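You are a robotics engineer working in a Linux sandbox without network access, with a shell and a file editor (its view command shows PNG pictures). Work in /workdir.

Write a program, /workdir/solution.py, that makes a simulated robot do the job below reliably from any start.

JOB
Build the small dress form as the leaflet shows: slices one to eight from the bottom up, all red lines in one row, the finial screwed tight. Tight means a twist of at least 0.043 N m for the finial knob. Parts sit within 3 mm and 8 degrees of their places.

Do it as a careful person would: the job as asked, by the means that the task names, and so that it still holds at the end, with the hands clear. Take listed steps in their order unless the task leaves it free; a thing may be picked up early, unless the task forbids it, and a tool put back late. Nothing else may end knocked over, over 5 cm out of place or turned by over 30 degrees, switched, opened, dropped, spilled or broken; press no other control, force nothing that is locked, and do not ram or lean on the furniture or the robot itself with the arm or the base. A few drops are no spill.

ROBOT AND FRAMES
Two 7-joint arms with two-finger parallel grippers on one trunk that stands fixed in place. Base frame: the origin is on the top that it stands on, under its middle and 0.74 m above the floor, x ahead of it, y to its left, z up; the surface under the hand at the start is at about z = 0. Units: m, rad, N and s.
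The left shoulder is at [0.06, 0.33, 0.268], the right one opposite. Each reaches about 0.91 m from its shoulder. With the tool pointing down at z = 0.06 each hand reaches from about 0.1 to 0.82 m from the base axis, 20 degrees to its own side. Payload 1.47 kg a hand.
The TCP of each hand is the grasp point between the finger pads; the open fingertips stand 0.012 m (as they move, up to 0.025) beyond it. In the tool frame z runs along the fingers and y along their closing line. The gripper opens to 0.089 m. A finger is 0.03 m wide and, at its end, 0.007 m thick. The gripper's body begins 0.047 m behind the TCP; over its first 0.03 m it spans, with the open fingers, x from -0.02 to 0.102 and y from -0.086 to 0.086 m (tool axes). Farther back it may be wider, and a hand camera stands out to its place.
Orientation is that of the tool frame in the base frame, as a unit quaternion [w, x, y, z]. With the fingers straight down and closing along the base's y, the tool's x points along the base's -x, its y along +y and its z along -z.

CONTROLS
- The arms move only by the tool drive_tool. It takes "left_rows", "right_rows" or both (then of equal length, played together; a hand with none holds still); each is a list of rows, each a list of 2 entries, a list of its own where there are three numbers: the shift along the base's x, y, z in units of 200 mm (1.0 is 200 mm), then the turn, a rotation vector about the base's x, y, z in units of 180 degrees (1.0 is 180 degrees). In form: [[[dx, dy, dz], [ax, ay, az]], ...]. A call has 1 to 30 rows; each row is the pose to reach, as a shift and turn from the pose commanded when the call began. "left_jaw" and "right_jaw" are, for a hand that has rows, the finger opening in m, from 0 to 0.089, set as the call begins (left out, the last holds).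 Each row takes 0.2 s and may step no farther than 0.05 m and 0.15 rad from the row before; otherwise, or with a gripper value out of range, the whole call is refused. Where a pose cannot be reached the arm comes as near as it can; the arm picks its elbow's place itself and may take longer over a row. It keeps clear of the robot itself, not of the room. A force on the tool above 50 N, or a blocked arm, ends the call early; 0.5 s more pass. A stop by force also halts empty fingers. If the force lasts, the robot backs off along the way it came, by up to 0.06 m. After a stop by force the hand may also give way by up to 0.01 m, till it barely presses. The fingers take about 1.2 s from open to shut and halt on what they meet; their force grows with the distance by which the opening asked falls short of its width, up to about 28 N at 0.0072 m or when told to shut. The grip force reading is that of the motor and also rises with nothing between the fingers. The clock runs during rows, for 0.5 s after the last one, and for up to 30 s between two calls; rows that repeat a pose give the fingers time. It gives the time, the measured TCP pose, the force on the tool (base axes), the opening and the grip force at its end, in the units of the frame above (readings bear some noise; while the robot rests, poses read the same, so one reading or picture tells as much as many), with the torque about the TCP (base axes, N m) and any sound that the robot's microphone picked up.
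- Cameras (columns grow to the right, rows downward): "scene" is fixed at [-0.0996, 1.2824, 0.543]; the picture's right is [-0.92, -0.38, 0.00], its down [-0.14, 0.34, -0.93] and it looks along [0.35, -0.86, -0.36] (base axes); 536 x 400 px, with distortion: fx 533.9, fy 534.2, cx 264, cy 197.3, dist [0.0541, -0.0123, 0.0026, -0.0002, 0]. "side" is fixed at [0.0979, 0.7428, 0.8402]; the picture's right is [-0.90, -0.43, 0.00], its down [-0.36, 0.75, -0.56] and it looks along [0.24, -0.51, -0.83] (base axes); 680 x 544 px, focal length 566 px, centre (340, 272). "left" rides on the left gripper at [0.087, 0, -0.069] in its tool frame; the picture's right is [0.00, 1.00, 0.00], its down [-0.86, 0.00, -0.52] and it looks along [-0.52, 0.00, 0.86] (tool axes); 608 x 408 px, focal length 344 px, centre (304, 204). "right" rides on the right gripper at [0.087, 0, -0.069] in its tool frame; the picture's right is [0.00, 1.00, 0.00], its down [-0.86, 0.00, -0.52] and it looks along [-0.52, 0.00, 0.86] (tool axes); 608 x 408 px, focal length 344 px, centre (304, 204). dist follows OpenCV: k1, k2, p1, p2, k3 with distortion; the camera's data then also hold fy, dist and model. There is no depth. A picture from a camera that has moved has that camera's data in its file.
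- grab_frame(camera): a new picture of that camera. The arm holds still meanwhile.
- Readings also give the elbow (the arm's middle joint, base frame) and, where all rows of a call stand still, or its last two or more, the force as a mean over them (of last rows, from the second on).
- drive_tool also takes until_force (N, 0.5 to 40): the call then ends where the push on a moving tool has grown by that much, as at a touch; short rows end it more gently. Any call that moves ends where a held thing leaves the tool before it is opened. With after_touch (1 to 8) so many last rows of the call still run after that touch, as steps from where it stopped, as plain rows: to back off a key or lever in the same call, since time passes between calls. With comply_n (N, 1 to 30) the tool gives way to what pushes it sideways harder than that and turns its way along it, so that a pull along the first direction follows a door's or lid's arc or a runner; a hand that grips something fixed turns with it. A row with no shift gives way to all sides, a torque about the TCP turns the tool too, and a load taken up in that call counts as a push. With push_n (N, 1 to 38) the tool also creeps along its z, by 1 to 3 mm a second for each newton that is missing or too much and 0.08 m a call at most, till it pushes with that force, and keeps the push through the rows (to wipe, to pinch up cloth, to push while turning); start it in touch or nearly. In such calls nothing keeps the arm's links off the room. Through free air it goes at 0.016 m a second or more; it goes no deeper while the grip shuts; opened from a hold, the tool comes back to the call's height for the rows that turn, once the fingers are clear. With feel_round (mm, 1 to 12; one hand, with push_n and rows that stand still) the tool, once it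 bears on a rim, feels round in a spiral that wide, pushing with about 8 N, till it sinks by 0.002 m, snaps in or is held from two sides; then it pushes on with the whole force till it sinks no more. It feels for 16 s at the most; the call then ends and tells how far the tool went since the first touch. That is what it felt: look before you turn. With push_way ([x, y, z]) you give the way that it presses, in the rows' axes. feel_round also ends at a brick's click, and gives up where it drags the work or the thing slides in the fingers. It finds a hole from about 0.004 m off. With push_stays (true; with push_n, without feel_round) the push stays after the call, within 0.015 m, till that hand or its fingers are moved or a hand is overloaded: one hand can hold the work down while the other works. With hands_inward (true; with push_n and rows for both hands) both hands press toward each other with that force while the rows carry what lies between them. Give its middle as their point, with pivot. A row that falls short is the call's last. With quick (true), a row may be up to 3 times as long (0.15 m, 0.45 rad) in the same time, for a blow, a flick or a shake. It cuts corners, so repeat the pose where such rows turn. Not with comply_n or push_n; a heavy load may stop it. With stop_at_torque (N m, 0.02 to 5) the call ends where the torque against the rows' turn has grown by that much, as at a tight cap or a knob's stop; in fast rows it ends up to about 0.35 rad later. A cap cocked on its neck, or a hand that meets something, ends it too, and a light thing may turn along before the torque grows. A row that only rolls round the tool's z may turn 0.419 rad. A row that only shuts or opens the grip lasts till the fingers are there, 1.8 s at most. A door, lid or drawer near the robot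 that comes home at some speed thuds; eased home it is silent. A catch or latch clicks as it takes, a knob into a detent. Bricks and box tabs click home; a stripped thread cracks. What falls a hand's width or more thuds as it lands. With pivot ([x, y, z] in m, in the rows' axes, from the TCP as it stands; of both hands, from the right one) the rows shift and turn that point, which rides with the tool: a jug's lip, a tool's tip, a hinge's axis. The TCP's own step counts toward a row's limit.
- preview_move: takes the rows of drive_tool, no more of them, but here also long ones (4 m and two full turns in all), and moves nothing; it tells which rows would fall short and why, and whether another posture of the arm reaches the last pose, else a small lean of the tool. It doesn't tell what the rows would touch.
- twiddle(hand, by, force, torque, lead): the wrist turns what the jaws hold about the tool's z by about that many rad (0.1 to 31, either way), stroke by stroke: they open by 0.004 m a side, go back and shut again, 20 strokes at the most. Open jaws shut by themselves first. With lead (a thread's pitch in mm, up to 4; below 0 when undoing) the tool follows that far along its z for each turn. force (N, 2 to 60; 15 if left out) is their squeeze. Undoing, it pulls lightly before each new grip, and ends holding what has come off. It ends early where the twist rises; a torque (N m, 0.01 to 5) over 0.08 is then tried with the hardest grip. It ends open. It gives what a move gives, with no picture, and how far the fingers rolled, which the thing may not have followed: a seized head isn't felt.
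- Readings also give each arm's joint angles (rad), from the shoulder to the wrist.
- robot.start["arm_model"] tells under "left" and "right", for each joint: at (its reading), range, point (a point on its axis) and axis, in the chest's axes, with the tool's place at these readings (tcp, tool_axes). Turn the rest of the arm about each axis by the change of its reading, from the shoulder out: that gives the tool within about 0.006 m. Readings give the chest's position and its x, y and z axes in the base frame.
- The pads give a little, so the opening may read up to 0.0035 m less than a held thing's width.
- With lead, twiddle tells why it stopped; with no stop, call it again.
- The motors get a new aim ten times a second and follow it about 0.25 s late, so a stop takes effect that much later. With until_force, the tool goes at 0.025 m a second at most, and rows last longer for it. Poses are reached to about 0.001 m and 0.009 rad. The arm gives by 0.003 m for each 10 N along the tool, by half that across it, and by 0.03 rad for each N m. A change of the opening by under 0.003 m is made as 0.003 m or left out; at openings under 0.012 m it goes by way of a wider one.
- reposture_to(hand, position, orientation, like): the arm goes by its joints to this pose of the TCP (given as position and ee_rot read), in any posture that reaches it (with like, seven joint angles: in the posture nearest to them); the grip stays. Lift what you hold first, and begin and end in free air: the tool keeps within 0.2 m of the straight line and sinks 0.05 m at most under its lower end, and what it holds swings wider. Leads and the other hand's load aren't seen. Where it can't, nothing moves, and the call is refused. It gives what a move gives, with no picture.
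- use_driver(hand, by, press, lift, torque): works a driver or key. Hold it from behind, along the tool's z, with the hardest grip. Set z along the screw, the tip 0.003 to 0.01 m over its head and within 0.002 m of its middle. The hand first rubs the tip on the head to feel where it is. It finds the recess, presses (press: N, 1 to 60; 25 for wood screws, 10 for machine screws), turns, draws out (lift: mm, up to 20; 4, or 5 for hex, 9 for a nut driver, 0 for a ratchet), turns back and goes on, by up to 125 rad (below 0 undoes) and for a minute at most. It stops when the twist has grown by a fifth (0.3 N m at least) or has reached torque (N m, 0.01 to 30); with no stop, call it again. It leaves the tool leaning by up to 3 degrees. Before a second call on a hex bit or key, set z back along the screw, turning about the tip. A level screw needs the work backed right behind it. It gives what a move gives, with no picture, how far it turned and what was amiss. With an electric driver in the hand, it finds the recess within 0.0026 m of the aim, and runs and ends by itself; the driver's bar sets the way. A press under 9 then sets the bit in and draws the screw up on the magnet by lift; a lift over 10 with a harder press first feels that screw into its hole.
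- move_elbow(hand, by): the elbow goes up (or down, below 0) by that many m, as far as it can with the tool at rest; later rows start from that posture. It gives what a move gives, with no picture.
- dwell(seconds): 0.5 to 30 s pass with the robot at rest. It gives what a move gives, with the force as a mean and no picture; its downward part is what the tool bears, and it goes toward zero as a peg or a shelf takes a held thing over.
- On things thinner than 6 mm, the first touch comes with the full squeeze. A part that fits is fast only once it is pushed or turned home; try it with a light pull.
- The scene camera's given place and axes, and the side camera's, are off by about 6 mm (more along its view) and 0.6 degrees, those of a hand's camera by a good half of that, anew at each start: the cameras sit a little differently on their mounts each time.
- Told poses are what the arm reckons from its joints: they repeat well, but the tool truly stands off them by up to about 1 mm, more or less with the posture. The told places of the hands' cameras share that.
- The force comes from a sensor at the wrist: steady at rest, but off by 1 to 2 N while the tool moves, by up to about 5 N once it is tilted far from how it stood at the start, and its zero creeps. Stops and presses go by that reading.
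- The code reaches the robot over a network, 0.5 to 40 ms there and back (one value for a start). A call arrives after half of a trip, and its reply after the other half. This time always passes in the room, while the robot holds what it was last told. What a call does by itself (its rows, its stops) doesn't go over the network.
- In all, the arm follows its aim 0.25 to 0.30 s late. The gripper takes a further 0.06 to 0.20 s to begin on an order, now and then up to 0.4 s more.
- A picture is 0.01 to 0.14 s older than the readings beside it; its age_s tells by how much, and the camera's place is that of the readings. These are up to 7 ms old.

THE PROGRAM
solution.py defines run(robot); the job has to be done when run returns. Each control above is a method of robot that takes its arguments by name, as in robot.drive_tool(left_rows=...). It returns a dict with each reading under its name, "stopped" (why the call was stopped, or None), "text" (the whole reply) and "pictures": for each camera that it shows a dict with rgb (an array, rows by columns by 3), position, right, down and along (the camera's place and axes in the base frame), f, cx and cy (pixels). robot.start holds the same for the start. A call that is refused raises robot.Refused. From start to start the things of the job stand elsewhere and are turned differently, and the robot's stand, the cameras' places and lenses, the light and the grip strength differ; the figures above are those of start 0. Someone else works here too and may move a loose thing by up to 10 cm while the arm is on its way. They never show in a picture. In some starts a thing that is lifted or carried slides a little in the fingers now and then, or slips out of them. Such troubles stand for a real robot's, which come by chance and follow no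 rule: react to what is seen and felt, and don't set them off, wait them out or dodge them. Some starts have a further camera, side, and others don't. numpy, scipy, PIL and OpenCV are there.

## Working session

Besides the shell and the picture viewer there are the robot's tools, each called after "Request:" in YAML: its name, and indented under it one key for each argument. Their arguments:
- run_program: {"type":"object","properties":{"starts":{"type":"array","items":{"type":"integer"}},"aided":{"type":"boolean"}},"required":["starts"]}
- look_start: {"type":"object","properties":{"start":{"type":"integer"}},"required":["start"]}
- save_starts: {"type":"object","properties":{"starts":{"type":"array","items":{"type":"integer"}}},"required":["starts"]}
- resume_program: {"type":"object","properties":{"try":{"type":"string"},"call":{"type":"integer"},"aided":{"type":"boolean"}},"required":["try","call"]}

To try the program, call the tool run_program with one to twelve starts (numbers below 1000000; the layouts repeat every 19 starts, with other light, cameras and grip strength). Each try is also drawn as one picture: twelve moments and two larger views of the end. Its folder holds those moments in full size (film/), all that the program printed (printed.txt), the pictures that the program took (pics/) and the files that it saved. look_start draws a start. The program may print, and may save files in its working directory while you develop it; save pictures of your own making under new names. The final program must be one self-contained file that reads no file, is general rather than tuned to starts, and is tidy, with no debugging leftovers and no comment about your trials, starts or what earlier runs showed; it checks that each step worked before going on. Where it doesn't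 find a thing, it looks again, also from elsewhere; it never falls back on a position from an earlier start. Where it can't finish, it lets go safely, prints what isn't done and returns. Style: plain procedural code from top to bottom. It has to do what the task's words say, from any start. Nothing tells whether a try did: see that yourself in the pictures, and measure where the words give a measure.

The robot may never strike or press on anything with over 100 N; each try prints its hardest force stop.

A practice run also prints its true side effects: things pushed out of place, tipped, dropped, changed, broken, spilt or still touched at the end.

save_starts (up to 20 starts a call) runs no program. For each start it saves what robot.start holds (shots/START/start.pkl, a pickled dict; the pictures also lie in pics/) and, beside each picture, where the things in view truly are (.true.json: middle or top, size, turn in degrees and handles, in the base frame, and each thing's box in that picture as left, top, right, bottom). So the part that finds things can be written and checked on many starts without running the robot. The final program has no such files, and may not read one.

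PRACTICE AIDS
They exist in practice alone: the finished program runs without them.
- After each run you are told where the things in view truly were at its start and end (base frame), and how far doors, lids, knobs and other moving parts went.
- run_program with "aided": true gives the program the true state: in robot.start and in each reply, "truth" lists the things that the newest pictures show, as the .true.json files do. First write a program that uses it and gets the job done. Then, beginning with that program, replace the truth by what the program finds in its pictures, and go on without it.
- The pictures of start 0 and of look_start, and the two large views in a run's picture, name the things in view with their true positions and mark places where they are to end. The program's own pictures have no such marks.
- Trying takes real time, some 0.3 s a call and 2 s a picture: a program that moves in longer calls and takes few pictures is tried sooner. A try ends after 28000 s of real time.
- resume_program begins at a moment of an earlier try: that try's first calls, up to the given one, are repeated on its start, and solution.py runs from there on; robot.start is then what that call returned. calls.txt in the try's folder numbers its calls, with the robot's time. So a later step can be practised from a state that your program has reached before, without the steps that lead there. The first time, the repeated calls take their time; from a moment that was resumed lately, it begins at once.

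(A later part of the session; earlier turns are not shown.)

Request:
run_program:
  starts: [115,116,117,118,119,121,122,123,124,125,126,127]
  aided: false

```text
start 115: the program ran to its end; ended at 669 s after 413 calls; force stops 0; side effects: none; picture: runs/038_start115/film.png
truly, at the start (base frame, m): dress form foot middle [0.283, -0.095, 0.015], turned -95.0 degrees; turned stem middle [0.262, -0.252, 0.024], turned -98.0 degrees; oval plate middle [0.272, 0.073, 0.016], turned -90.0 degrees; thigh slice middle [0.349, -0.263, 0.019], turned -94.0 degrees; hip slice middle [0.445, 0.197, 0.019], turned -97.0 degrees; high hip slice middle [0.419, -0.38, 0.019], turned 68.0 degrees; waist slice middle [0.356, 0.073, 0.019], turned -93.0 degrees; midriff slice middle [0.328, -0.386, 0.019], turned -92.0 degrees; bust slice middle [0.136, 0.175, 0.013], turned 75.0 degrees; chest slice middle [0.428, -0.274, 0.019], turned -96.0 degrees; shoulder slice middle [0.335, 0.17, 0.019], turned 158.0 degrees; neck block middle [0.414, 0.09, 0.018], turned 126.0 degrees; finial knob middle [0.276, -0.352, 0.017], turned 174.0 degrees; dress form leaflet middle [0.616, -0.065, 0.133], turned -89.0 degrees; slice tray middle [0.357, 0.135, 0.005], turned -90.0 degrees; stem tray middle [0.339, -0.325, 0.005], turned -98.0 degrees
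truly, at the end (base frame, m): dress form foot middle [0.284, -0.095, 0.015], turned -95.0 degrees; turned stem middle [0.284, -0.095, 0.036], turned -95.0 degrees; oval plate middle [0.285, -0.095, 0.056], turned -94.0 degrees; thigh slice middle [0.286, -0.095, 0.071], turned -94.0 degrees; hip slice middle [0.286, -0.095, 0.089], turned -94.0 degrees; high hip slice middle [0.286, -0.095, 0.107], turned -94.0 degrees; waist slice middle [0.284, -0.095, 0.124], turned -94.0 degrees; midriff slice middle [0.282, -0.095, 0.142], turned -94.0 degrees; bust slice middle [0.28, -0.095, 0.16], turned -94.0 degrees; chest slice middle [0.28, -0.095, 0.178], turned -94.0 degrees; shoulder slice middle [0.284, -0.095, 0.196], turned -96.0 degrees; neck block middle [0.285, -0.096, 0.213], turned 86.0 degrees; finial knob middle [0.285, -0.096, 0.228], turned 172.0 degrees; yellow t-shirt middle [0.341, 0.457, 0.032], its own corners (two of the hem, then the upper outer ends) [[0.337, 0.536, 0.001], [0.345, 0.464, 0.001], [0.243, 0.408, 0.001], [0.418, 0.512, 0.001]], the middle of its top edge [0.318, 0.373, 0.005], 20% lying open; stem tray middle [0.339, -0.325, 0.005], turned -98.0 degrees; slice tray middle [0.357, 0.135, 0.005], turned -90.0 degrees
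stem is on
plate is on
slice 1 is on
slice 2 is on
slice 3 is on
slice 4 is on
slice 5 is on
slice 6 is on
slice 7 is on
slice 8 is on
neck block is on
finial is on
The dress form is built and its finial is tight.

start 116: the program ran to its end; ended at 725 s after 413 calls; force stops 0; side effects: none; picture: runs/038_start116/film.png
truly, at the start (base frame, m): dress form foot middle [0.378, 0.206, 0.015], turned 119.0 degrees; turned stem middle [0.162, 0.05, 0.018], turned 171.0 degrees; oval plate middle [0.272, 0.373, 0.016], turned -90.0 degrees; thigh slice middle [0.359, 0.047, 0.019], turned -86.0 degrees; hip slice middle [0.445, 0.497, 0.019], turned -97.0 degrees; high hip slice middle [0.384, -0.078, 0.019], turned 143.0 degrees; waist slice middle [0.356, 0.373, 0.019], turned -93.0 degrees; midriff slice middle [0.275, -0.002, 0.019], turned 127.0 degrees; bust slice middle [0.153, 0.46, 0.013], turned 119.0 degrees; chest slice middle [0.438, 0.047, 0.019], turned -88.0 degrees; shoulder slice middle [0.346, 0.508, 0.019], turned 95.0 degrees; neck block middle [0.458, 0.398, 0.018], turned -50.0 degrees; finial knob middle [0.311, -0.129, 0.017], turned 114.0 degrees; dress form leaflet middle [0.622, 0.242, 0.133], turned -90.0 degrees; slice tray middle [0.357, 0.435, 0.005], turned -90.0 degrees; stem tray middle [0.357, -0.015, 0.005], turned -90.0 degrees
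truly, at the end (base frame, m): dress form foot middle [0.378, 0.206, 0.015], turned 119.0 degrees; turned stem middle [0.378, 0.206, 0.036], turned 120.0 degrees; oval plate middle [0.377, 0.205, 0.056], turned 120.0 degrees; thigh slice middle [0.376, 0.204, 0.071], turned 120.0 degrees; hip slice middle [0.376, 0.205, 0.089], turned 120.0 degrees; high hip slice middle [0.376, 0.205, 0.107], turned 120.0 degrees; waist slice middle [0.378, 0.206, 0.124], turned 120.0 degrees; midriff slice middle [0.38, 0.207, 0.142], turned 120.0 degrees; bust slice middle [0.382, 0.208, 0.16], turned 120.0 degrees; chest slice middle [0.382, 0.207, 0.178], turned 120.0 degrees; shoulder slice middle [0.379, 0.205, 0.196], turned 118.0 degrees; neck block middle [0.378, 0.205, 0.213], turned -150.0 degrees; finial knob middle [0.378, 0.205, 0.228], turned 171.0 degrees; yellow t-shirt middle [0.341, 0.757, 0.032], its own corners (two of the hem, then the upper outer ends) [[0.337, 0.836, 0.001], [0.345, 0.764, 0.001], [0.243, 0.708, 0.001], [0.418, 0.812, 0.001]], the middle of its top edge [0.318, 0.673, 0.005], 20% lying open; slice tray middle [0.357, 0.435, 0.005], turned -90.0 degrees; stem tray middle [0.357, -0.015, 0.005], turned -90.0 degrees
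stem is on
plate is on
slice 1 is on
slice 2 is on
slice 3 is on
slice 4 is on
slice 5 is on
slice 6 is on
slice 7 is on
slice 8 is on
neck block is on
finial is on
The dress form is built and its finial is tight.

start 117: the program ran to its end; ended at 743 s after 445 calls; force stops 0; side effects: none; picture: runs/038_start117/film.png
truly, at the start (base frame, m): dress form foot middle [0.245, 0.164, 0.015], turned 15.0 degrees; turned stem middle [0.095, 0.008, 0.018], turned -89.0 degrees; oval plate middle [0.222, 0.323, 0.016], turned -90.0 degrees; thigh slice middle [0.25, -0.014, 0.019], turned 83.0 degrees; hip slice middle [0.395, 0.447, 0.019], turned -97.0 degrees; high hip slice middle [0.397, -0.145, 0.019], turned -87.0 degrees; waist slice middle [0.306, 0.323, 0.019], turned -93.0 degrees; midriff slice middle [0.32, -0.111, 0.019], turned 83.0 degrees; bust slice middle [0.101, 0.454, 0.013], turned 160.0 degrees; chest slice middle [0.404, -0.021, 0.019], turned -94.0 degrees; shoulder slice middle [0.306, 0.447, 0.019], turned -82.0 degrees; neck block middle [0.417, 0.311, 0.018], turned -157.0 degrees; finial knob middle [0.257, -0.106, 0.017], turned 176.0 degrees; dress form leaflet middle [0.578, 0.165, 0.133], turned -90.0 degrees; slice tray middle [0.307, 0.385, 0.005], turned -90.0 degrees; stem tray middle [0.316, -0.074, 0.005], turned -96.0 degrees
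truly, at the end (base frame, m): dress form foot middle [0.245, 0.164, 0.015], turned 15.0 degrees; turned stem middle [0.245, 0.164, 0.036], turned -75.0 degrees; oval plate middle [0.245, 0.164, 0.056], turned 16.0 degrees; thigh slice middle [0.245, 0.166, 0.071], turned 16.0 degrees; hip slice middle [0.246, 0.166, 0.089], turned 16.0 degrees; high hip slice middle [0.246, 0.165, 0.107], turned 16.0 degrees; waist slice middle [0.247, 0.163, 0.124], turned 16.0 degrees; midriff slice middle [0.248, 0.161, 0.142], turned 16.0 degrees; bust slice middle [0.248, 0.159, 0.16], turned 16.0 degrees; chest slice middle [0.248, 0.16, 0.178], turned 14.0 degrees; shoulder slice middle [0.248, 0.163, 0.196], turned 12.0 degrees; neck block middle [0.247, 0.164, 0.213], turned 103.0 degrees; finial knob middle [0.247, 0.164, 0.228], turned 161.0 degrees; yellow t-shirt middle [0.291, 0.707, 0.032], its own corners (two of the hem, then the upper outer ends) [[0.287, 0.786, 0.001], [0.295, 0.714, 0.001], [0.193, 0.658, 0.001], [0.368, 0.762, 0.001]], the middle of its top edge [0.268, 0.623, 0.005], 20% lying open; stem tray middle [0.316, -0.074, 0.005], turned -96.0 degrees; slice tray middle [0.307, 0.385, 0.005], turned -90.0 degrees
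stem is on
plate is on
slice 1 is on
slice 2 is on
slice 3 is on
slice 4 is on
slice 5 is on
slice 6 is on
slice 7 is on
slice 8 is on
neck block is on
finial is on
The dress form is built and its finial is tight.

start 118: the program ran to its end; ended at 1094 s after 760 calls; force stops 0; side effects: none; picture: runs/038_start118/film.png
truly, at the start (base frame, m): dress form foot middle [0.278, 0.213, 0.015], turned -135.0 degrees; turned stem middle [0.157, 0.067, 0.018], turned 121.0 degrees; oval plate middle [0.272, 0.373, 0.016], turned -90.0 degrees; thigh slice middle [0.359, 0.047, 0.019], turned -86.0 degrees; hip slice middle [0.445, 0.497, 0.019], turned -97.0 degrees; high hip slice middle [0.444, -0.077, 0.019], turned -81.0 degrees; waist slice middle [0.361, 0.345, 0.019], turned -105.0 degrees; midriff slice middle [0.32, -0.057, 0.019], turned 121.0 degrees; bust slice middle [0.161, 0.482, 0.013], turned -59.0 degrees; chest slice middle [0.438, 0.047, 0.019], turned -88.0 degrees; shoulder slice middle [0.356, 0.497, 0.019], turned -82.0 degrees; neck block middle [0.425, 0.366, 0.018], turned 154.0 degrees; finial knob middle [0.218, -0.162, 0.011], turned 57.0 degrees; stem tray middle [0.357, -0.015, 0.005], turned -90.0 degrees; dress form leaflet middle [0.619, 0.255, 0.133], turned -93.0 degrees; slice tray middle [0.357, 0.435, 0.005], turned -90.0 degrees
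truly, at the end (base frame, m): dress form foot middle [0.278, 0.213, 0.015], turned -135.0 degrees; turned stem middle [0.278, 0.213, 0.036], turned 135.0 degrees; oval plate middle [0.278, 0.212, 0.056], turned -135.0 degrees; thigh slice middle [0.279, 0.212, 0.071], turned -135.0 degrees; hip slice middle [0.279, 0.212, 0.089], turned -135.0 degrees; high hip slice middle [0.278, 0.213, 0.107], turned -135.0 degrees; waist slice middle [0.277, 0.214, 0.124], turned -135.0 degrees; midriff slice middle [0.275, 0.215, 0.142], turned -135.0 degrees; bust slice middle [0.274, 0.217, 0.16], turned -136.0 degrees; chest slice middle [0.274, 0.217, 0.178], turned -136.0 degrees; shoulder slice middle [0.277, 0.215, 0.196], turned -136.0 degrees; neck block middle [0.298, -0.061, 0.018], turned 179.0 degrees; finial knob middle [0.298, -0.061, 0.039], turned -164.0 degrees; yellow t-shirt middle [0.341, 0.757, 0.032], its own corners (two of the hem, then the upper outer ends) [[0.336, 0.836, 0.001], [0.345, 0.764, 0.001], [0.243, 0.708, 0.001], [0.418, 0.812, 0.001]], the middle of its top edge [0.318, 0.673, 0.005], 20% lying open; slice tray middle [0.357, 0.435, 0.005], turned -90.0 degrees; stem tray middle [0.357, -0.015, 0.005], turned -90.0 degrees
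stem is on
plate is on
slice 1 is on
slice 2 is on
slice 3 is on
slice 4 is on
slice 5 is on
slice 6 is on
slice 7 is on
slice 8 is on
neck block is on
Not done: these parts are not on the form: finial

start 119: the program ran to its end; ended at 754 s after 445 calls; force stops 0; side effects: none; picture: runs/038_start119/film.png
truly, at the start (base frame, m): dress form foot middle [0.292, 0.007, 0.015], turned -67.0 degrees; turned stem middle [0.259, -0.157, 0.024], turned -28.0 degrees; oval plate middle [0.272, 0.173, 0.016], turned -90.0 degrees; thigh slice middle [0.368, -0.158, 0.019], turned -85.0 degrees; hip slice middle [0.456, 0.191, 0.019], turned 97.0 degrees; high hip slice middle [0.457, -0.28, 0.019], turned -80.0 degrees; waist slice middle [0.356, 0.173, 0.019], turned -93.0 degrees; midriff slice middle [0.361, -0.263, 0.019], turned 84.0 degrees; bust slice middle [0.285, 0.311, 0.019], turned -49.0 degrees; chest slice middle [0.447, -0.156, 0.019], turned -87.0 degrees; shoulder slice middle [0.168, 0.271, 0.013], turned -80.0 degrees; neck block middle [0.37, 0.306, 0.018], turned -95.0 degrees; finial knob middle [0.271, -0.232, 0.017], turned 135.0 degrees; dress form leaflet middle [0.62, 0.007, 0.133], turned -89.0 degrees; stem tray middle [0.368, -0.22, 0.005], turned -89.0 degrees; slice tray middle [0.357, 0.235, 0.005], turned -90.0 degrees
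truly, at the end (base frame, m): dress form foot middle [0.293, 0.007, 0.015], turned -67.0 degrees; turned stem middle [0.293, 0.007, 0.036], turned 24.0 degrees; oval plate middle [0.294, 0.008, 0.056], turned -66.0 degrees; thigh slice middle [0.295, 0.008, 0.071], turned -66.0 degrees; hip slice middle [0.295, 0.009, 0.089], turned -66.0 degrees; high hip slice middle [0.295, 0.008, 0.107], turned -66.0 degrees; waist slice middle [0.294, 0.008, 0.124], turned -67.0 degrees; midriff slice middle [0.292, 0.007, 0.142], turned -67.0 degrees; bust slice middle [0.29, 0.006, 0.16], turned -66.0 degrees; chest slice middle [0.29, 0.005, 0.178], turned -66.0 degrees; shoulder slice middle [0.294, 0.007, 0.196], turned -68.0 degrees; neck block middle [0.295, 0.007, 0.213], turned -157.0 degrees; finial knob middle [0.295, 0.007, 0.228], turned -170.0 degrees; yellow t-shirt middle [0.341, 0.557, 0.032], its own corners (two of the hem, then the upper outer ends) [[0.337, 0.636, 0.001], [0.345, 0.564, 0.001], [0.243, 0.508, 0.001], [0.418, 0.612, 0.001]], the middle of its top edge [0.318, 0.473, 0.005], 20% lying open; stem tray middle [0.368, -0.22, 0.005], turned -89.0 degrees; slice tray middle [0.357, 0.235, 0.005], turned -90.0 degrees
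stem is on
plate is on
slice 1 is on
slice 2 is on
slice 3 is on
slice 4 is on
slice 5 is on
slice 6 is on
slice 7 is on
slice 8 is on
neck block is on
finial is on
The dress form is built and its finial is tight.

start 121: the program ran to its end; ended at 707 s after 412 calls; force stops 0; side effects: none; picture: runs/038_start121/film.png
truly, at the start (base frame, m): dress form foot middle [0.214, 0.01, 0.015], turned 139.0 degrees; turned stem middle [0.083, -0.145, 0.018], turned 108.0 degrees; oval plate middle [0.172, 0.173, 0.016], turned -90.0 degrees; thigh slice middle [0.263, -0.159, 0.019], turned -82.0 degrees; hip slice middle [0.345, 0.297, 0.019], turned -97.0 degrees; high hip slice middle [0.172, -0.288, 0.019], turned 80.0 degrees; waist slice middle [0.256, 0.173, 0.019], turned -93.0 degrees; midriff slice middle [0.338, -0.372, 0.013], turned 153.0 degrees; bust slice middle [0.059, 0.212, 0.013], turned -79.0 degrees; chest slice middle [0.334, -0.13, 0.019], turned 93.0 degrees; shoulder slice middle [0.215, 0.295, 0.019], turned -99.0 degrees; neck block middle [0.322, 0.149, 0.018], turned 180.0 degrees; finial knob middle [0.182, -0.213, 0.017], turned -71.0 degrees; dress form leaflet middle [0.52, 0.003, 0.133], turned -90.0 degrees; slice tray middle [0.257, 0.235, 0.005], turned -90.0 degrees; stem tray middle [0.265, -0.221, 0.005], turned -86.0 degrees
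truly, at the end (base frame, m): dress form foot middle [0.214, 0.01, 0.015], turned 139.0 degrees; turned stem middle [0.214, 0.011, 0.036], turned 138.0 degrees; oval plate middle [0.213, 0.01, 0.056], turned 138.0 degrees; thigh slice middle [0.213, 0.009, 0.071], turned 138.0 degrees; hip slice middle [0.213, 0.009, 0.089], turned 139.0 degrees; high hip slice middle [0.213, 0.01, 0.107], turned 139.0 degrees; waist slice middle [0.215, 0.011, 0.124], turned 139.0 degrees; midriff slice middle [0.216, 0.013, 0.142], turned 139.0 degrees; bust slice middle [0.217, 0.015, 0.16], turned 139.0 degrees; chest slice middle [0.217, 0.015, 0.178], turned 138.0 degrees; shoulder slice middle [0.215, 0.011, 0.196], turned 136.0 degrees; neck block middle [0.214, 0.011, 0.213], turned 137.0 degrees; finial knob middle [0.214, 0.011, 0.228], turned -81.0 degrees; yellow t-shirt middle [0.241, 0.557, 0.032], its own corners (two of the hem, then the upper outer ends) [[0.237, 0.636, 0.001], [0.245, 0.564, 0.001], [0.143, 0.508, 0.001], [0.318, 0.612, 0.001]], the middle of its top edge [0.218, 0.473, 0.005], 20% lying open; stem tray middle [0.265, -0.221, 0.005], turned -86.0 degrees; slice tray middle [0.257, 0.235, 0.005], turned -90.0 degrees
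stem is on
plate is on
slice 1 is on
slice 2 is on
slice 3 is on
slice 4 is on
slice 5 is on
slice 6 is on
slice 7 is on
slice 8 is on
neck block is on
finial is on
The dress form is built and its finial is tight.

start 122: the program ran to its end; ended at 658 s after 383 calls; force stops 0; side effects: none; picture: runs/038_start122/film.png
truly, at the start (base frame, m): dress form foot middle [0.364, -0.036, 0.015], turned -110.0 degrees; turned stem middle [0.16, -0.137, 0.018], turned -117.0 degrees; oval plate middle [0.271, 0.122, 0.016], turned -88.0 degrees; thigh slice middle [0.359, -0.203, 0.019], turned -86.0 degrees; hip slice middle [0.439, 0.253, 0.019], turned -95.0 degrees; high hip slice middle [0.444, -0.327, 0.019], turned -81.0 degrees; waist slice middle [0.356, 0.126, 0.019], turned -91.0 degrees; midriff slice middle [0.354, -0.327, 0.019], turned -84.0 degrees; bust slice middle [0.26, 0.247, 0.019], turned -97.0 degrees; chest slice middle [0.457, -0.183, 0.019], turned 95.0 degrees; shoulder slice middle [0.35, 0.249, 0.019], turned -80.0 degrees; neck block middle [0.466, 0.156, 0.018], turned 28.0 degrees; finial knob middle [0.462, -0.41, 0.011], turned 10.0 degrees; dress form leaflet middle [0.63, -0.045, 0.133], turned -89.0 degrees; stem tray middle [0.357, -0.265, 0.005], turned -90.0 degrees; slice tray middle [0.354, 0.188, 0.005], turned -88.0 degrees
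truly, at the end (base frame, m): dress form foot middle [0.364, -0.036, 0.015], turned -110.0 degrees; turned stem middle [0.364, -0.036, 0.036], turned 159.0 degrees; oval plate middle [0.365, -0.036, 0.056], turned -111.0 degrees; thigh slice middle [0.366, -0.037, 0.071], turned -110.0 degrees; hip slice middle [0.366, -0.036, 0.089], turned -110.0 degrees; high hip slice middle [0.366, -0.036, 0.107], turned -110.0 degrees; waist slice middle [0.364, -0.036, 0.124], turned -110.0 degrees; midriff slice middle [0.362, -0.036, 0.142], turned -110.0 degrees; bust slice middle [0.36, -0.035, 0.16], turned -110.0 degrees; chest slice middle [0.36, -0.035, 0.178], turned -110.0 degrees; shoulder slice middle [0.364, -0.036, 0.196], turned -112.0 degrees; neck block middle [0.364, -0.036, 0.213], turned -20.0 degrees; finial knob middle [0.364, -0.036, 0.228], turned 115.0 degrees; stem tray middle [0.357, -0.265, 0.005], turned -90.0 degrees; slice tray middle [0.354, 0.188, 0.005], turned -88.0 degrees
stem is on
plate is on
slice 1 is on
slice 2 is on
slice 3 is on
slice 4 is on
slice 5 is on
slice 6 is on
slice 7 is on
slice 8 is on
neck block is on
finial is on
The dress form is built and its finial is tight.

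start 123: the program ran to its end; ended at 797 s after 469 calls; force stops 0; side effects: none; picture: runs/038_start123/film.png
truly, at the start (base frame, m): dress form foot middle [0.276, 0.216, 0.015], turned -70.0 degrees; turned stem middle [0.023, 0.085, 0.018], turned 32.0 degrees; oval plate middle [0.172, 0.373, 0.016], turned -90.0 degrees; thigh slice middle [0.272, 0.037, 0.019], turned -87.0 degrees; hip slice middle [0.346, 0.455, 0.019], turned 87.0 degrees; high hip slice middle [0.355, -0.089, 0.019], turned -82.0 degrees; waist slice middle [0.256, 0.373, 0.019], turned -93.0 degrees; midriff slice middle [0.248, -0.053, 0.019], turned 4.0 degrees; bust slice middle [0.053, 0.489, 0.013], turned -168.0 degrees; chest slice middle [0.352, 0.035, 0.019], turned -89.0 degrees; shoulder slice middle [0.217, 0.497, 0.019], turned 119.0 degrees; neck block middle [0.314, 0.373, 0.018], turned -3.0 degrees; finial knob middle [0.283, -0.137, 0.017], turned 131.0 degrees; yellow t-shirt middle [0.241, 0.757, 0.032], its own corners (two of the hem, then the upper outer ends) [[0.237, 0.836, 0.001], [0.245, 0.764, 0.001], [0.143, 0.708, 0.001], [0.318, 0.812, 0.001]], the middle of its top edge [0.218, 0.673, 0.005], 20% lying open; dress form leaflet middle [0.521, 0.21, 0.133], turned -90.0 degrees; stem tray middle [0.269, -0.026, 0.005], turned -91.0 degrees
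truly, at the end (base frame, m): dress form foot middle [0.276, 0.216, 0.015], turned -70.0 degrees; turned stem middle [0.276, 0.216, 0.036], turned 110.0 degrees; oval plate middle [0.277, 0.216, 0.056], turned -70.0 degrees; thigh slice middle [0.279, 0.216, 0.071], turned -70.0 degrees; hip slice middle [0.279, 0.216, 0.089], turned -70.0 degrees; high hip slice middle [0.278, 0.216, 0.107], turned -70.0 degrees; waist slice middle [0.277, 0.215, 0.124], turned -70.0 degrees; midriff slice middle [0.275, 0.214, 0.142], turned -70.0 degrees; bust slice middle [0.272, 0.213, 0.16], turned -70.0 degrees; chest slice middle [0.272, 0.214, 0.178], turned -70.0 degrees; shoulder slice middle [0.276, 0.214, 0.196], turned -72.0 degrees; neck block middle [0.277, 0.215, 0.213], turned -71.0 degrees; finial knob middle [0.277, 0.215, 0.228], turned -176.0 degrees; yellow t-shirt middle [0.241, 0.757, 0.032], its own corners (two of the hem, then the upper outer ends) [[0.237, 0.836, 0.001], [0.245, 0.764, 0.001], [0.143, 0.708, 0.001], [0.318, 0.812, 0.001]], the middle of its top edge [0.218, 0.673, 0.005], 20% lying open; slice tray middle [0.257, 0.435, 0.005], turned -90.0 degrees; stem tray middle [0.269, -0.026, 0.005], turned -91.0 degrees
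stem is on
plate is on
slice 1 is on
slice 2 is on
slice 3 is on
slice 4 is on
slice 5 is on
slice 6 is on
slice 7 is on
slice 8 is on
neck block is on
finial is on
The dress form is built and its finial is tight.

start 124: the program ran to its end; ended at 781 s after 456 calls; force stops 0; side effects: none; picture: runs/038_start124/film.png
truly, at the start (base frame, m): dress form foot middle [0.388, 0.009, 0.015], turned -155.0 degrees; turned stem middle [0.142, -0.106, 0.018], turned -132.0 degrees; oval plate middle [0.272, 0.173, 0.016], turned -90.0 degrees; thigh slice middle [0.359, -0.153, 0.019], turned -86.0 degrees; hip slice middle [0.445, 0.297, 0.019], turned -97.0 degrees; high hip slice middle [0.444, -0.277, 0.019], turned -81.0 degrees; waist slice middle [0.356, 0.173, 0.019], turned -93.0 degrees; midriff slice middle [0.267, -0.267, 0.019], turned -15.0 degrees; bust slice middle [0.12, 0.216, 0.013], turned -103.0 degrees; chest slice middle [0.438, -0.153, 0.019], turned -88.0 degrees; shoulder slice middle [0.307, 0.279, 0.019], turned -148.0 degrees; neck block middle [0.41, 0.165, 0.018], turned 20.0 degrees; finial knob middle [0.233, -0.367, 0.011], turned 163.0 degrees; dress form leaflet middle [0.618, 0.026, 0.133], turned -86.0 degrees; slice tray middle [0.357, 0.235, 0.005], turned -90.0 degrees; stem tray middle [0.357, -0.215, 0.005], turned -90.0 degrees
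truly, at the end (base frame, m): dress form foot middle [0.388, 0.009, 0.015], turned -155.0 degrees; turned stem middle [0.388, 0.009, 0.036], turned -155.0 degrees; oval plate middle [0.388, 0.008, 0.056], turned -155.0 degrees; thigh slice middle [0.389, 0.007, 0.071], turned -155.0 degrees; hip slice middle [0.389, 0.006, 0.089], turned -155.0 degrees; high hip slice middle [0.388, 0.007, 0.107], turned -155.0 degrees; waist slice middle [0.388, 0.008, 0.124], turned -155.0 degrees; midriff slice middle [0.386, 0.011, 0.142], turned -155.0 degrees; bust slice middle [0.385, 0.013, 0.16], turned -155.0 degrees; chest slice middle [0.385, 0.012, 0.178], turned -155.0 degrees; shoulder slice middle [0.387, 0.009, 0.196], turned -157.0 degrees; neck block middle [0.387, 0.009, 0.213], turned -65.0 degrees; finial knob middle [0.387, 0.009, 0.228], turned -111.0 degrees; stem tray middle [0.357, -0.215, 0.005], turned -90.0 degrees; yellow t-shirt middle [0.341, 0.557, 0.032], its own corners (two of the hem, then the upper outer ends) [[0.337, 0.636, 0.001], [0.345, 0.564, 0.001], [0.243, 0.508, 0.001], [0.418, 0.612, 0.001]], the middle of its top edge [0.318, 0.473, 0.005], 20% lying open; slice tray middle [0.357, 0.235, 0.005], turned -90.0 degrees
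stem is on
plate is on
slice 1 is on
slice 2 is on
slice 3 is on
slice 4 is on
slice 5 is on
slice 6 is on
slice 7 is on
slice 8 is on
neck block is on
finial is on
The dress form is built and its finial is tight.

start 125: the program ran to its end; ended at 724 s after 434 calls; force stops 0; side effects: none; picture: runs/038_start125/film.png
truly, at the start (base frame, m): dress form foot middle [0.33, 0.102, 0.015], turned -100.0 degrees; turned stem middle [0.255, -0.055, 0.024], turned -90.0 degrees; oval plate middle [0.272, 0.273, 0.016], turned -90.0 degrees; thigh slice middle [0.34, -0.082, 0.019], turned -104.0 degrees; hip slice middle [0.445, 0.397, 0.019], turned -97.0 degrees; high hip slice middle [0.429, -0.179, 0.019], turned -81.0 degrees; waist slice middle [0.356, 0.273, 0.019], turned -93.0 degrees; midriff slice middle [0.338, -0.179, 0.019], turned -84.0 degrees; bust slice middle [0.183, 0.389, 0.013], turned -20.0 degrees; chest slice middle [0.423, -0.055, 0.019], turned -88.0 degrees; shoulder slice middle [0.356, 0.397, 0.019], turned -82.0 degrees; neck block middle [0.43, 0.279, 0.018], turned 66.0 degrees; finial knob middle [0.23, -0.165, 0.017], turned -117.0 degrees; stem tray middle [0.341, -0.117, 0.005], turned -90.0 degrees; dress form leaflet middle [0.618, 0.129, 0.133], turned -92.0 degrees; slice tray middle [0.357, 0.335, 0.005], turned -90.0 degrees
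truly, at the end (base frame, m): dress form foot middle [0.33, 0.102, 0.015], turned -100.0 degrees; turned stem middle [0.33, 0.102, 0.036], turned -99.0 degrees; oval plate middle [0.332, 0.102, 0.056], turned -98.0 degrees; thigh slice middle [0.333, 0.102, 0.071], turned -99.0 degrees; hip slice middle [0.333, 0.102, 0.089], turned -98.0 degrees; high hip slice middle [0.332, 0.102, 0.107], turned -98.0 degrees; waist slice middle [0.331, 0.102, 0.124], turned -98.0 degrees; midriff slice middle [0.328, 0.103, 0.142], turned -98.0 degrees; bust slice middle [0.327, 0.103, 0.16], turned -98.0 degrees; chest slice middle [0.327, 0.103, 0.178], turned -98.0 degrees; shoulder slice middle [0.33, 0.102, 0.196], turned -100.0 degrees; neck block middle [0.331, 0.102, 0.213], turned -9.0 degrees; finial knob middle [0.331, 0.102, 0.228], turned -69.0 degrees; yellow t-shirt middle [0.341, 0.657, 0.032], its own corners (two of the hem, then the upper outer ends) [[0.337, 0.736, 0.001], [0.345, 0.664, 0.001], [0.243, 0.608, 0.001], [0.418, 0.712, 0.001]], the middle of its top edge [0.318, 0.573, 0.005], 20% lying open; slice tray middle [0.357, 0.335, 0.005], turned -90.0 degrees; stem tray middle [0.341, -0.117, 0.005], turned -90.0 degrees
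stem is on
plate is on
slice 1 is on
slice 2 is on
slice 3 is on
slice 4 is on
slice 5 is on
slice 6 is on
slice 7 is on
slice 8 is on
neck block is on
finial is on
The dress form is built and its finial is tight.

start 126: the program ran to its end; ended at 673 s after 394 calls; force stops 0; side effects: none; picture: runs/038_start126/film.png
truly, at the start (base frame, m): dress form foot middle [0.351, 0.104, 0.015], turned -163.0 degrees; turned stem middle [0.138, -0.04, 0.018], turned -145.0 degrees; oval plate middle [0.272, 0.273, 0.016], turned -90.0 degrees; thigh slice middle [0.282, -0.101, 0.019], turned -74.0 degrees; hip slice middle [0.445, 0.397, 0.019], turned -97.0 degrees; high hip slice middle [0.444, -0.177, 0.019], turned -81.0 degrees; waist slice middle [0.361, 0.248, 0.019], turned -25.0 degrees; midriff slice middle [0.354, -0.209, 0.019], turned -152.0 degrees; bust slice middle [0.266, 0.398, 0.019], turned -99.0 degrees; chest slice middle [0.438, -0.053, 0.019], turned -88.0 degrees; shoulder slice middle [0.356, 0.397, 0.019], turned -82.0 degrees; neck block middle [0.442, 0.307, 0.018], turned -44.0 degrees; finial knob middle [0.436, -0.264, 0.011], turned 54.0 degrees; stem tray middle [0.357, -0.115, 0.005], turned -90.0 degrees; dress form leaflet middle [0.616, 0.084, 0.133], turned -87.0 degrees; slice tray middle [0.357, 0.335, 0.005], turned -90.0 degrees
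truly, at the end (base frame, m): dress form foot middle [0.351, 0.104, 0.015], turned -163.0 degrees; turned stem middle [0.351, 0.104, 0.036], turned -163.0 degrees; oval plate middle [0.351, 0.104, 0.056], turned -163.0 degrees; thigh slice middle [0.352, 0.103, 0.071], turned -162.0 degrees; hip slice middle [0.352, 0.103, 0.089], turned -162.0 degrees; high hip slice middle [0.352, 0.104, 0.107], turned -162.0 degrees; waist slice middle [0.352, 0.106, 0.124], turned -162.0 degrees; midriff slice middle [0.351, 0.108, 0.142], turned -162.0 degrees; bust slice middle [0.35, 0.11, 0.16], turned -162.0 degrees; chest slice middle [0.35, 0.109, 0.178], turned -164.0 degrees; shoulder slice middle [0.351, 0.105, 0.196], turned -166.0 degrees; neck block middle [0.351, 0.105, 0.213], turned -75.0 degrees; finial knob middle [0.351, 0.105, 0.228], turned 71.0 degrees; yellow t-shirt middle [0.341, 0.657, 0.032], its own corners (two of the hem, then the upper outer ends) [[0.337, 0.736, 0.001], [0.345, 0.664, 0.001], [0.243, 0.608, 0.001], [0.418, 0.712, 0.001]], the middle of its top edge [0.318, 0.573, 0.005], 20% lying open; slice tray middle [0.357, 0.335, 0.005], turned -90.0 degrees; stem tray middle [0.357, -0.115, 0.005], turned -90.0 degrees
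stem is on
plate is on
slice 1 is on
slice 2 is on
slice 3 is on
slice 4 is on
slice 5 is on
slice 6 is on
slice 7 is on
slice 8 is on
neck block is on
finial is on
The dress form is built and its finial is tight.

start 127: the program ran to its end; ended at 706 s after 410 calls; force stops 0; side effects: none; picture: runs/038_start127/film.png
truly, at the start (base frame, m): dress form foot middle [0.351, 0.014, 0.015], turned -15.0 degrees; turned stem middle [0.145, -0.104, 0.018], turned 161.0 degrees; oval plate middle [0.266, 0.173, 0.016], turned -88.0 degrees; thigh slice middle [0.376, -0.184, 0.019], turned -91.0 degrees; hip slice middle [0.436, 0.301, 0.019], turned -95.0 degrees; high hip slice middle [0.449, -0.283, 0.019], turned 161.0 degrees; waist slice middle [0.37, 0.166, 0.019], turned 170.0 degrees; midriff slice middle [0.343, -0.279, 0.019], turned 115.0 degrees; bust slice middle [0.184, 0.286, 0.013], turned 74.0 degrees; chest slice middle [0.455, -0.192, 0.019], turned -93.0 degrees; shoulder slice middle [0.347, 0.299, 0.019], turned -80.0 degrees; neck block middle [0.437, 0.178, 0.018], turned -89.0 degrees; finial knob middle [0.278, -0.232, 0.017], turned 123.0 degrees; stem tray middle [0.368, -0.246, 0.005], turned -95.0 degrees; dress form leaflet middle [0.626, 0.009, 0.133], turned -90.0 degrees; slice tray middle [0.35, 0.237, 0.005], turned -89.0 degrees
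truly, at the end (base frame, m): dress form foot middle [0.351, 0.014, 0.015], turned -15.0 degrees; turned stem middle [0.351, 0.014, 0.036], turned 164.0 degrees; oval plate middle [0.351, 0.016, 0.056], turned -16.0 degrees; thigh slice middle [0.352, 0.017, 0.071], turned -16.0 degrees; hip slice middle [0.352, 0.017, 0.089], turned -16.0 degrees; high hip slice middle [0.351, 0.017, 0.107], turned -16.0 degrees; waist slice middle [0.351, 0.015, 0.124], turned -15.0 degrees; midriff slice middle [0.35, 0.013, 0.142], turned -16.0 degrees; bust slice middle [0.35, 0.011, 0.16], turned -15.0 degrees; chest slice middle [0.35, 0.011, 0.178], turned -16.0 degrees; shoulder slice middle [0.351, 0.015, 0.196], turned -17.0 degrees; neck block middle [0.351, 0.016, 0.213], turned -106.0 degrees; finial knob middle [0.351, 0.016, 0.228], turned 173.0 degrees; yellow t-shirt middle [0.341, 0.557, 0.032], its own corners (two of the hem, then the upper outer ends) [[0.337, 0.636, 0.001], [0.345, 0.564, 0.001], [0.243, 0.508, 0.001], [0.418, 0.612, 0.001]], the middle of its top edge [0.318, 0.473, 0.005], 20% lying open; stem tray middle [0.368, -0.246, 0.005], turned -95.0 degrees; slice tray middle [0.35, 0.237, 0.005], turned -89.0 degrees
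stem is on
plate is on
slice 1 is on
slice 2 is on
slice 3 is on
slice 4 is on
slice 5 is on
slice 6 is on
slice 7 is on
slice 8 is on
neck block is on
finial is on
The dress form is built and its finial is tight.
```

View /workdir/runs/038_start118/film.png

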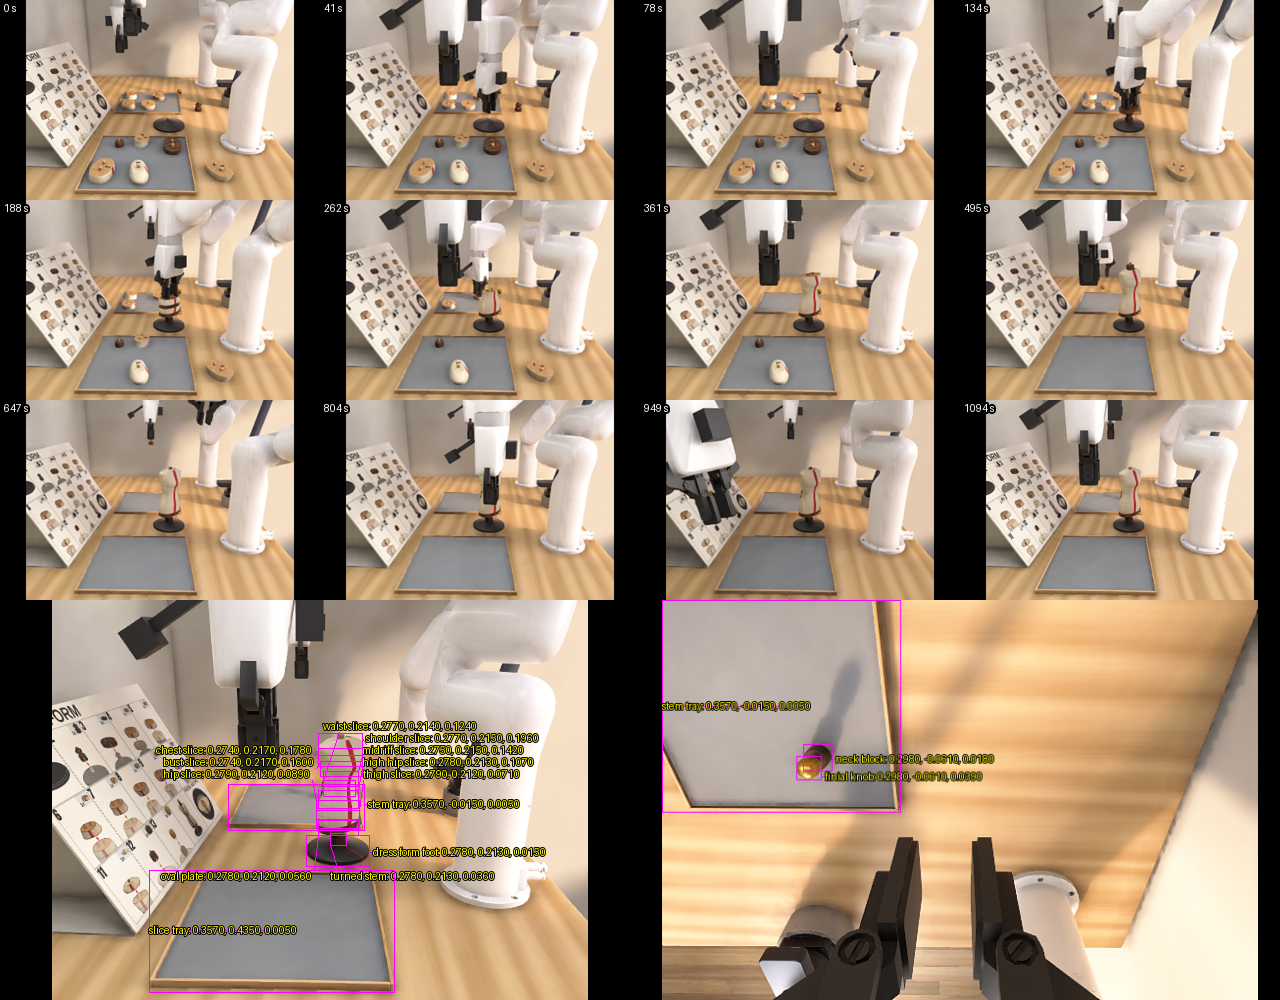

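```bash
cd /workdir; ls runs/038_start118 runs/038_start118/film; ls runs/038_start118/pics | wc -l; cut -c1-200 runs/038_start118/calls.txt | sed -n 330,520p
```

```text
runs/038_start118:
calls.txt
film
film.png
pics
printed.txt
solution.py

runs/038_start118/film:
00_0s.png
01_41s.png
02_78s.png
03_134s.png
04_188s.png
05_262s.png
06_361s.png
07_495s.png
08_647s.png
09_804s.png
10_949s.png
11_1094s.png
506
330 411.4 s grab_frame
331 414.2 s reposture_to
332 416.2 s drive_tool
333 418.1 s reposture_to
334 418.1 s grab_frame
335 420.7 s drive_tool
336 420.7 s grab_frame
337 422.7 s drive_tool
338 424.1 s drive_tool
339 425.6 s drive_tool
340 428.2 s reposture_to
341 429.4 s drive_tool
342 430.5 s drive_tool
343 432.5 s reposture_to
344 434.1 s reposture_to
345 435.2 s drive_tool
346 437.1 s reposture_to
347 437.1 s grab_frame
348 439.7 s reposture_to
349 439.7 s grab_frame
350 441.4 s reposture_to
351 441.4 s grab_frame
352 442.8 s reposture_to
353 445.5 s reposture_to
354 447.7 s reposture_to
355 447.7 s grab_frame
356 449.1 s drive_tool
357 451.2 s reposture_to
358 451.2 s grab_frame
359 453.6 s reposture_to
360 453.6 s grab_frame
361 455.3 s reposture_to
362 456.5 s reposture_to
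363 456.5 s grab_frame
364 468.0 s reposture_to
365 468.0 s grab_frame
366 469.2 s drive_tool
367 472.2 s reposture_to
368 474.4 s reposture_to
369 474.4 s grab_frame
370 476.8 s drive_tool
371 476.8 s grab_frame
372 478.8 s drive_tool
373 480.0 s drive_tool
374 481.5 s drive_tool
375 483.4 s reposture_to
376 485.0 s reposture_to
377 487.3 s drive_tool
378 492.1 s drive_tool
379 493.2 s drive_tool
380 494.6 s drive_tool
381 495.9 s reposture_to
382 495.9 s grab_frame
383 497.4 s drive_tool
384 498.8 s reposture_to
385 498.8 s grab_frame
386 500.2 s reposture_to
387 500.3 s grab_frame
388 502.3 s reposture_to
389 502.3 s grab_frame
390 514.3 s reposture_to
391 514.4 s grab_frame
392 515.5 s drive_tool
393 519.6 s reposture_to
394 519.6 s grab_frame
395 521.9 s drive_tool
396 521.9 s grab_frame
397 523.9 s drive_tool
398 525.3 s drive_tool
399 526.6 s drive_tool
400 530.0 s reposture_to
401 532.0 s reposture_to
402 533.8 s reposture_to
403 536.1 s drive_tool
404 540.5 s drive_tool
405 541.7 s drive_tool
406 543.0 s drive_tool
407 545.2 s reposture_to
408 546.5 s reposture_to
409 546.6 s grab_frame
410 548.3 s drive_tool
411 550.5 s reposture_to
412 550.5 s grab_frame
413 552.3 s reposture_to
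414 552.3 s grab_frame
415 554.0 s reposture_to
416 554.0 s grab_frame
417 563.7 s drive_tool
418 565.9 s reposture_to
419 565.9 s grab_frame
420 568.1 s drive_tool
421 568.2 s grab_frame
422 570.2 s drive_tool
423 571.5 s drive_tool
424 572.9 s drive_tool
425 575.3 s reposture_to
426 576.5 s reposture_to
427 576.5 s grab_frame
428 577.8 s drive_tool
429 578.7 s drive_tool
430 578.8 s grab_frame
431 581.8 s drive_tool
432 583.1 s drive_tool
433 584.2 s reposture_to
434 584.2 s grab_frame
435 585.5 s drive_tool
436 587.5 s reposture_to
437 589.5 s reposture_to
438 591.4 s reposture_to
439 593.5 s reposture_to
440 593.5 s grab_frame
441 595.8 s reposture_to
442 595.8 s grab_frame
443 597.3 s reposture_to
444 597.3 s grab_frame
445 598.6 s reposture_to
446 598.6 s grab_frame
447 600.5 s reposture_to
448 603.1 s reposture_to
449 605.7 s reposture_to
450 608.5 s reposture_to
451 608.5 s grab_frame
452 610.5 s drive_tool
453 612.5 s reposture_to
454 613.9 s reposture_to
455 615.9 s reposture_to
456 618.0 s reposture_to
457 618.0 s grab_frame
458 620.4 s reposture_to
459 620.4 s grab_frame
460 622.8 s reposture_to
461 622.8 s grab_frame
462 624.6 s reposture_to
463 626.9 s reposture_to
464 628.8 s reposture_to
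465 630.7 s reposture_to
466 630.8 s grab_frame
467 632.0 s drive_tool
468 634.1 s reposture_to
469 635.5 s reposture_to
470 637.5 s reposture_to
471 639.7 s reposture_to
472 639.7 s grab_frame
473 643.7 s reposture_to
474 643.7 s grab_frame
475 646.7 s reposture_to
476 646.7 s grab_frame
477 649.2 s reposture_to
478 650.6 s reposture_to
479 652.1 s reposture_to
480 654.6 s drive_tool
481 655.8 s drive_tool
482 656.9 s drive_tool
483 658.3 s drive_tool
484 658.3 s grab_frame
485 659.7 s drive_tool
486 660.6 s reposture_to
487 660.6 s grab_frame
488 661.6 s drive_tool
489 663.2 s reposture_to
490 663.2 s grab_frame
491 664.9 s drive_tool
492 666.4 s reposture_to
493 666.4 s grab_frame
494 668.2 s reposture_to
495 668.2 s grab_frame
496 669.7 s reposture_to
497 669.8 s grab_frame
498 679.4 s reposture_to
499 682.4 s reposture_to
500 682.4 s grab_frame
501 683.6 s drive_tool
502 685.8 s reposture_to
503 685.9 s grab_frame
504 688.0 s drive_tool
505 688.0 s grab_frame
506 690.0 s drive_tool
507 691.4 s drive_tool
508 693.1 s drive_tool
509 694.9 s reposture_to
510 697.0 s drive_tool
511 698.3 s drive_tool
512 699.5 s drive_tool
513 701.0 s drive_tool
514 701.0 s grab_frame
515 702.6 s drive_tool
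516 707.0 s reposture_to
517 707.9 s reposture_to
518 708.0 s grab_frame
519 709.1 s drive_tool
520 710.7 s reposture_to
```

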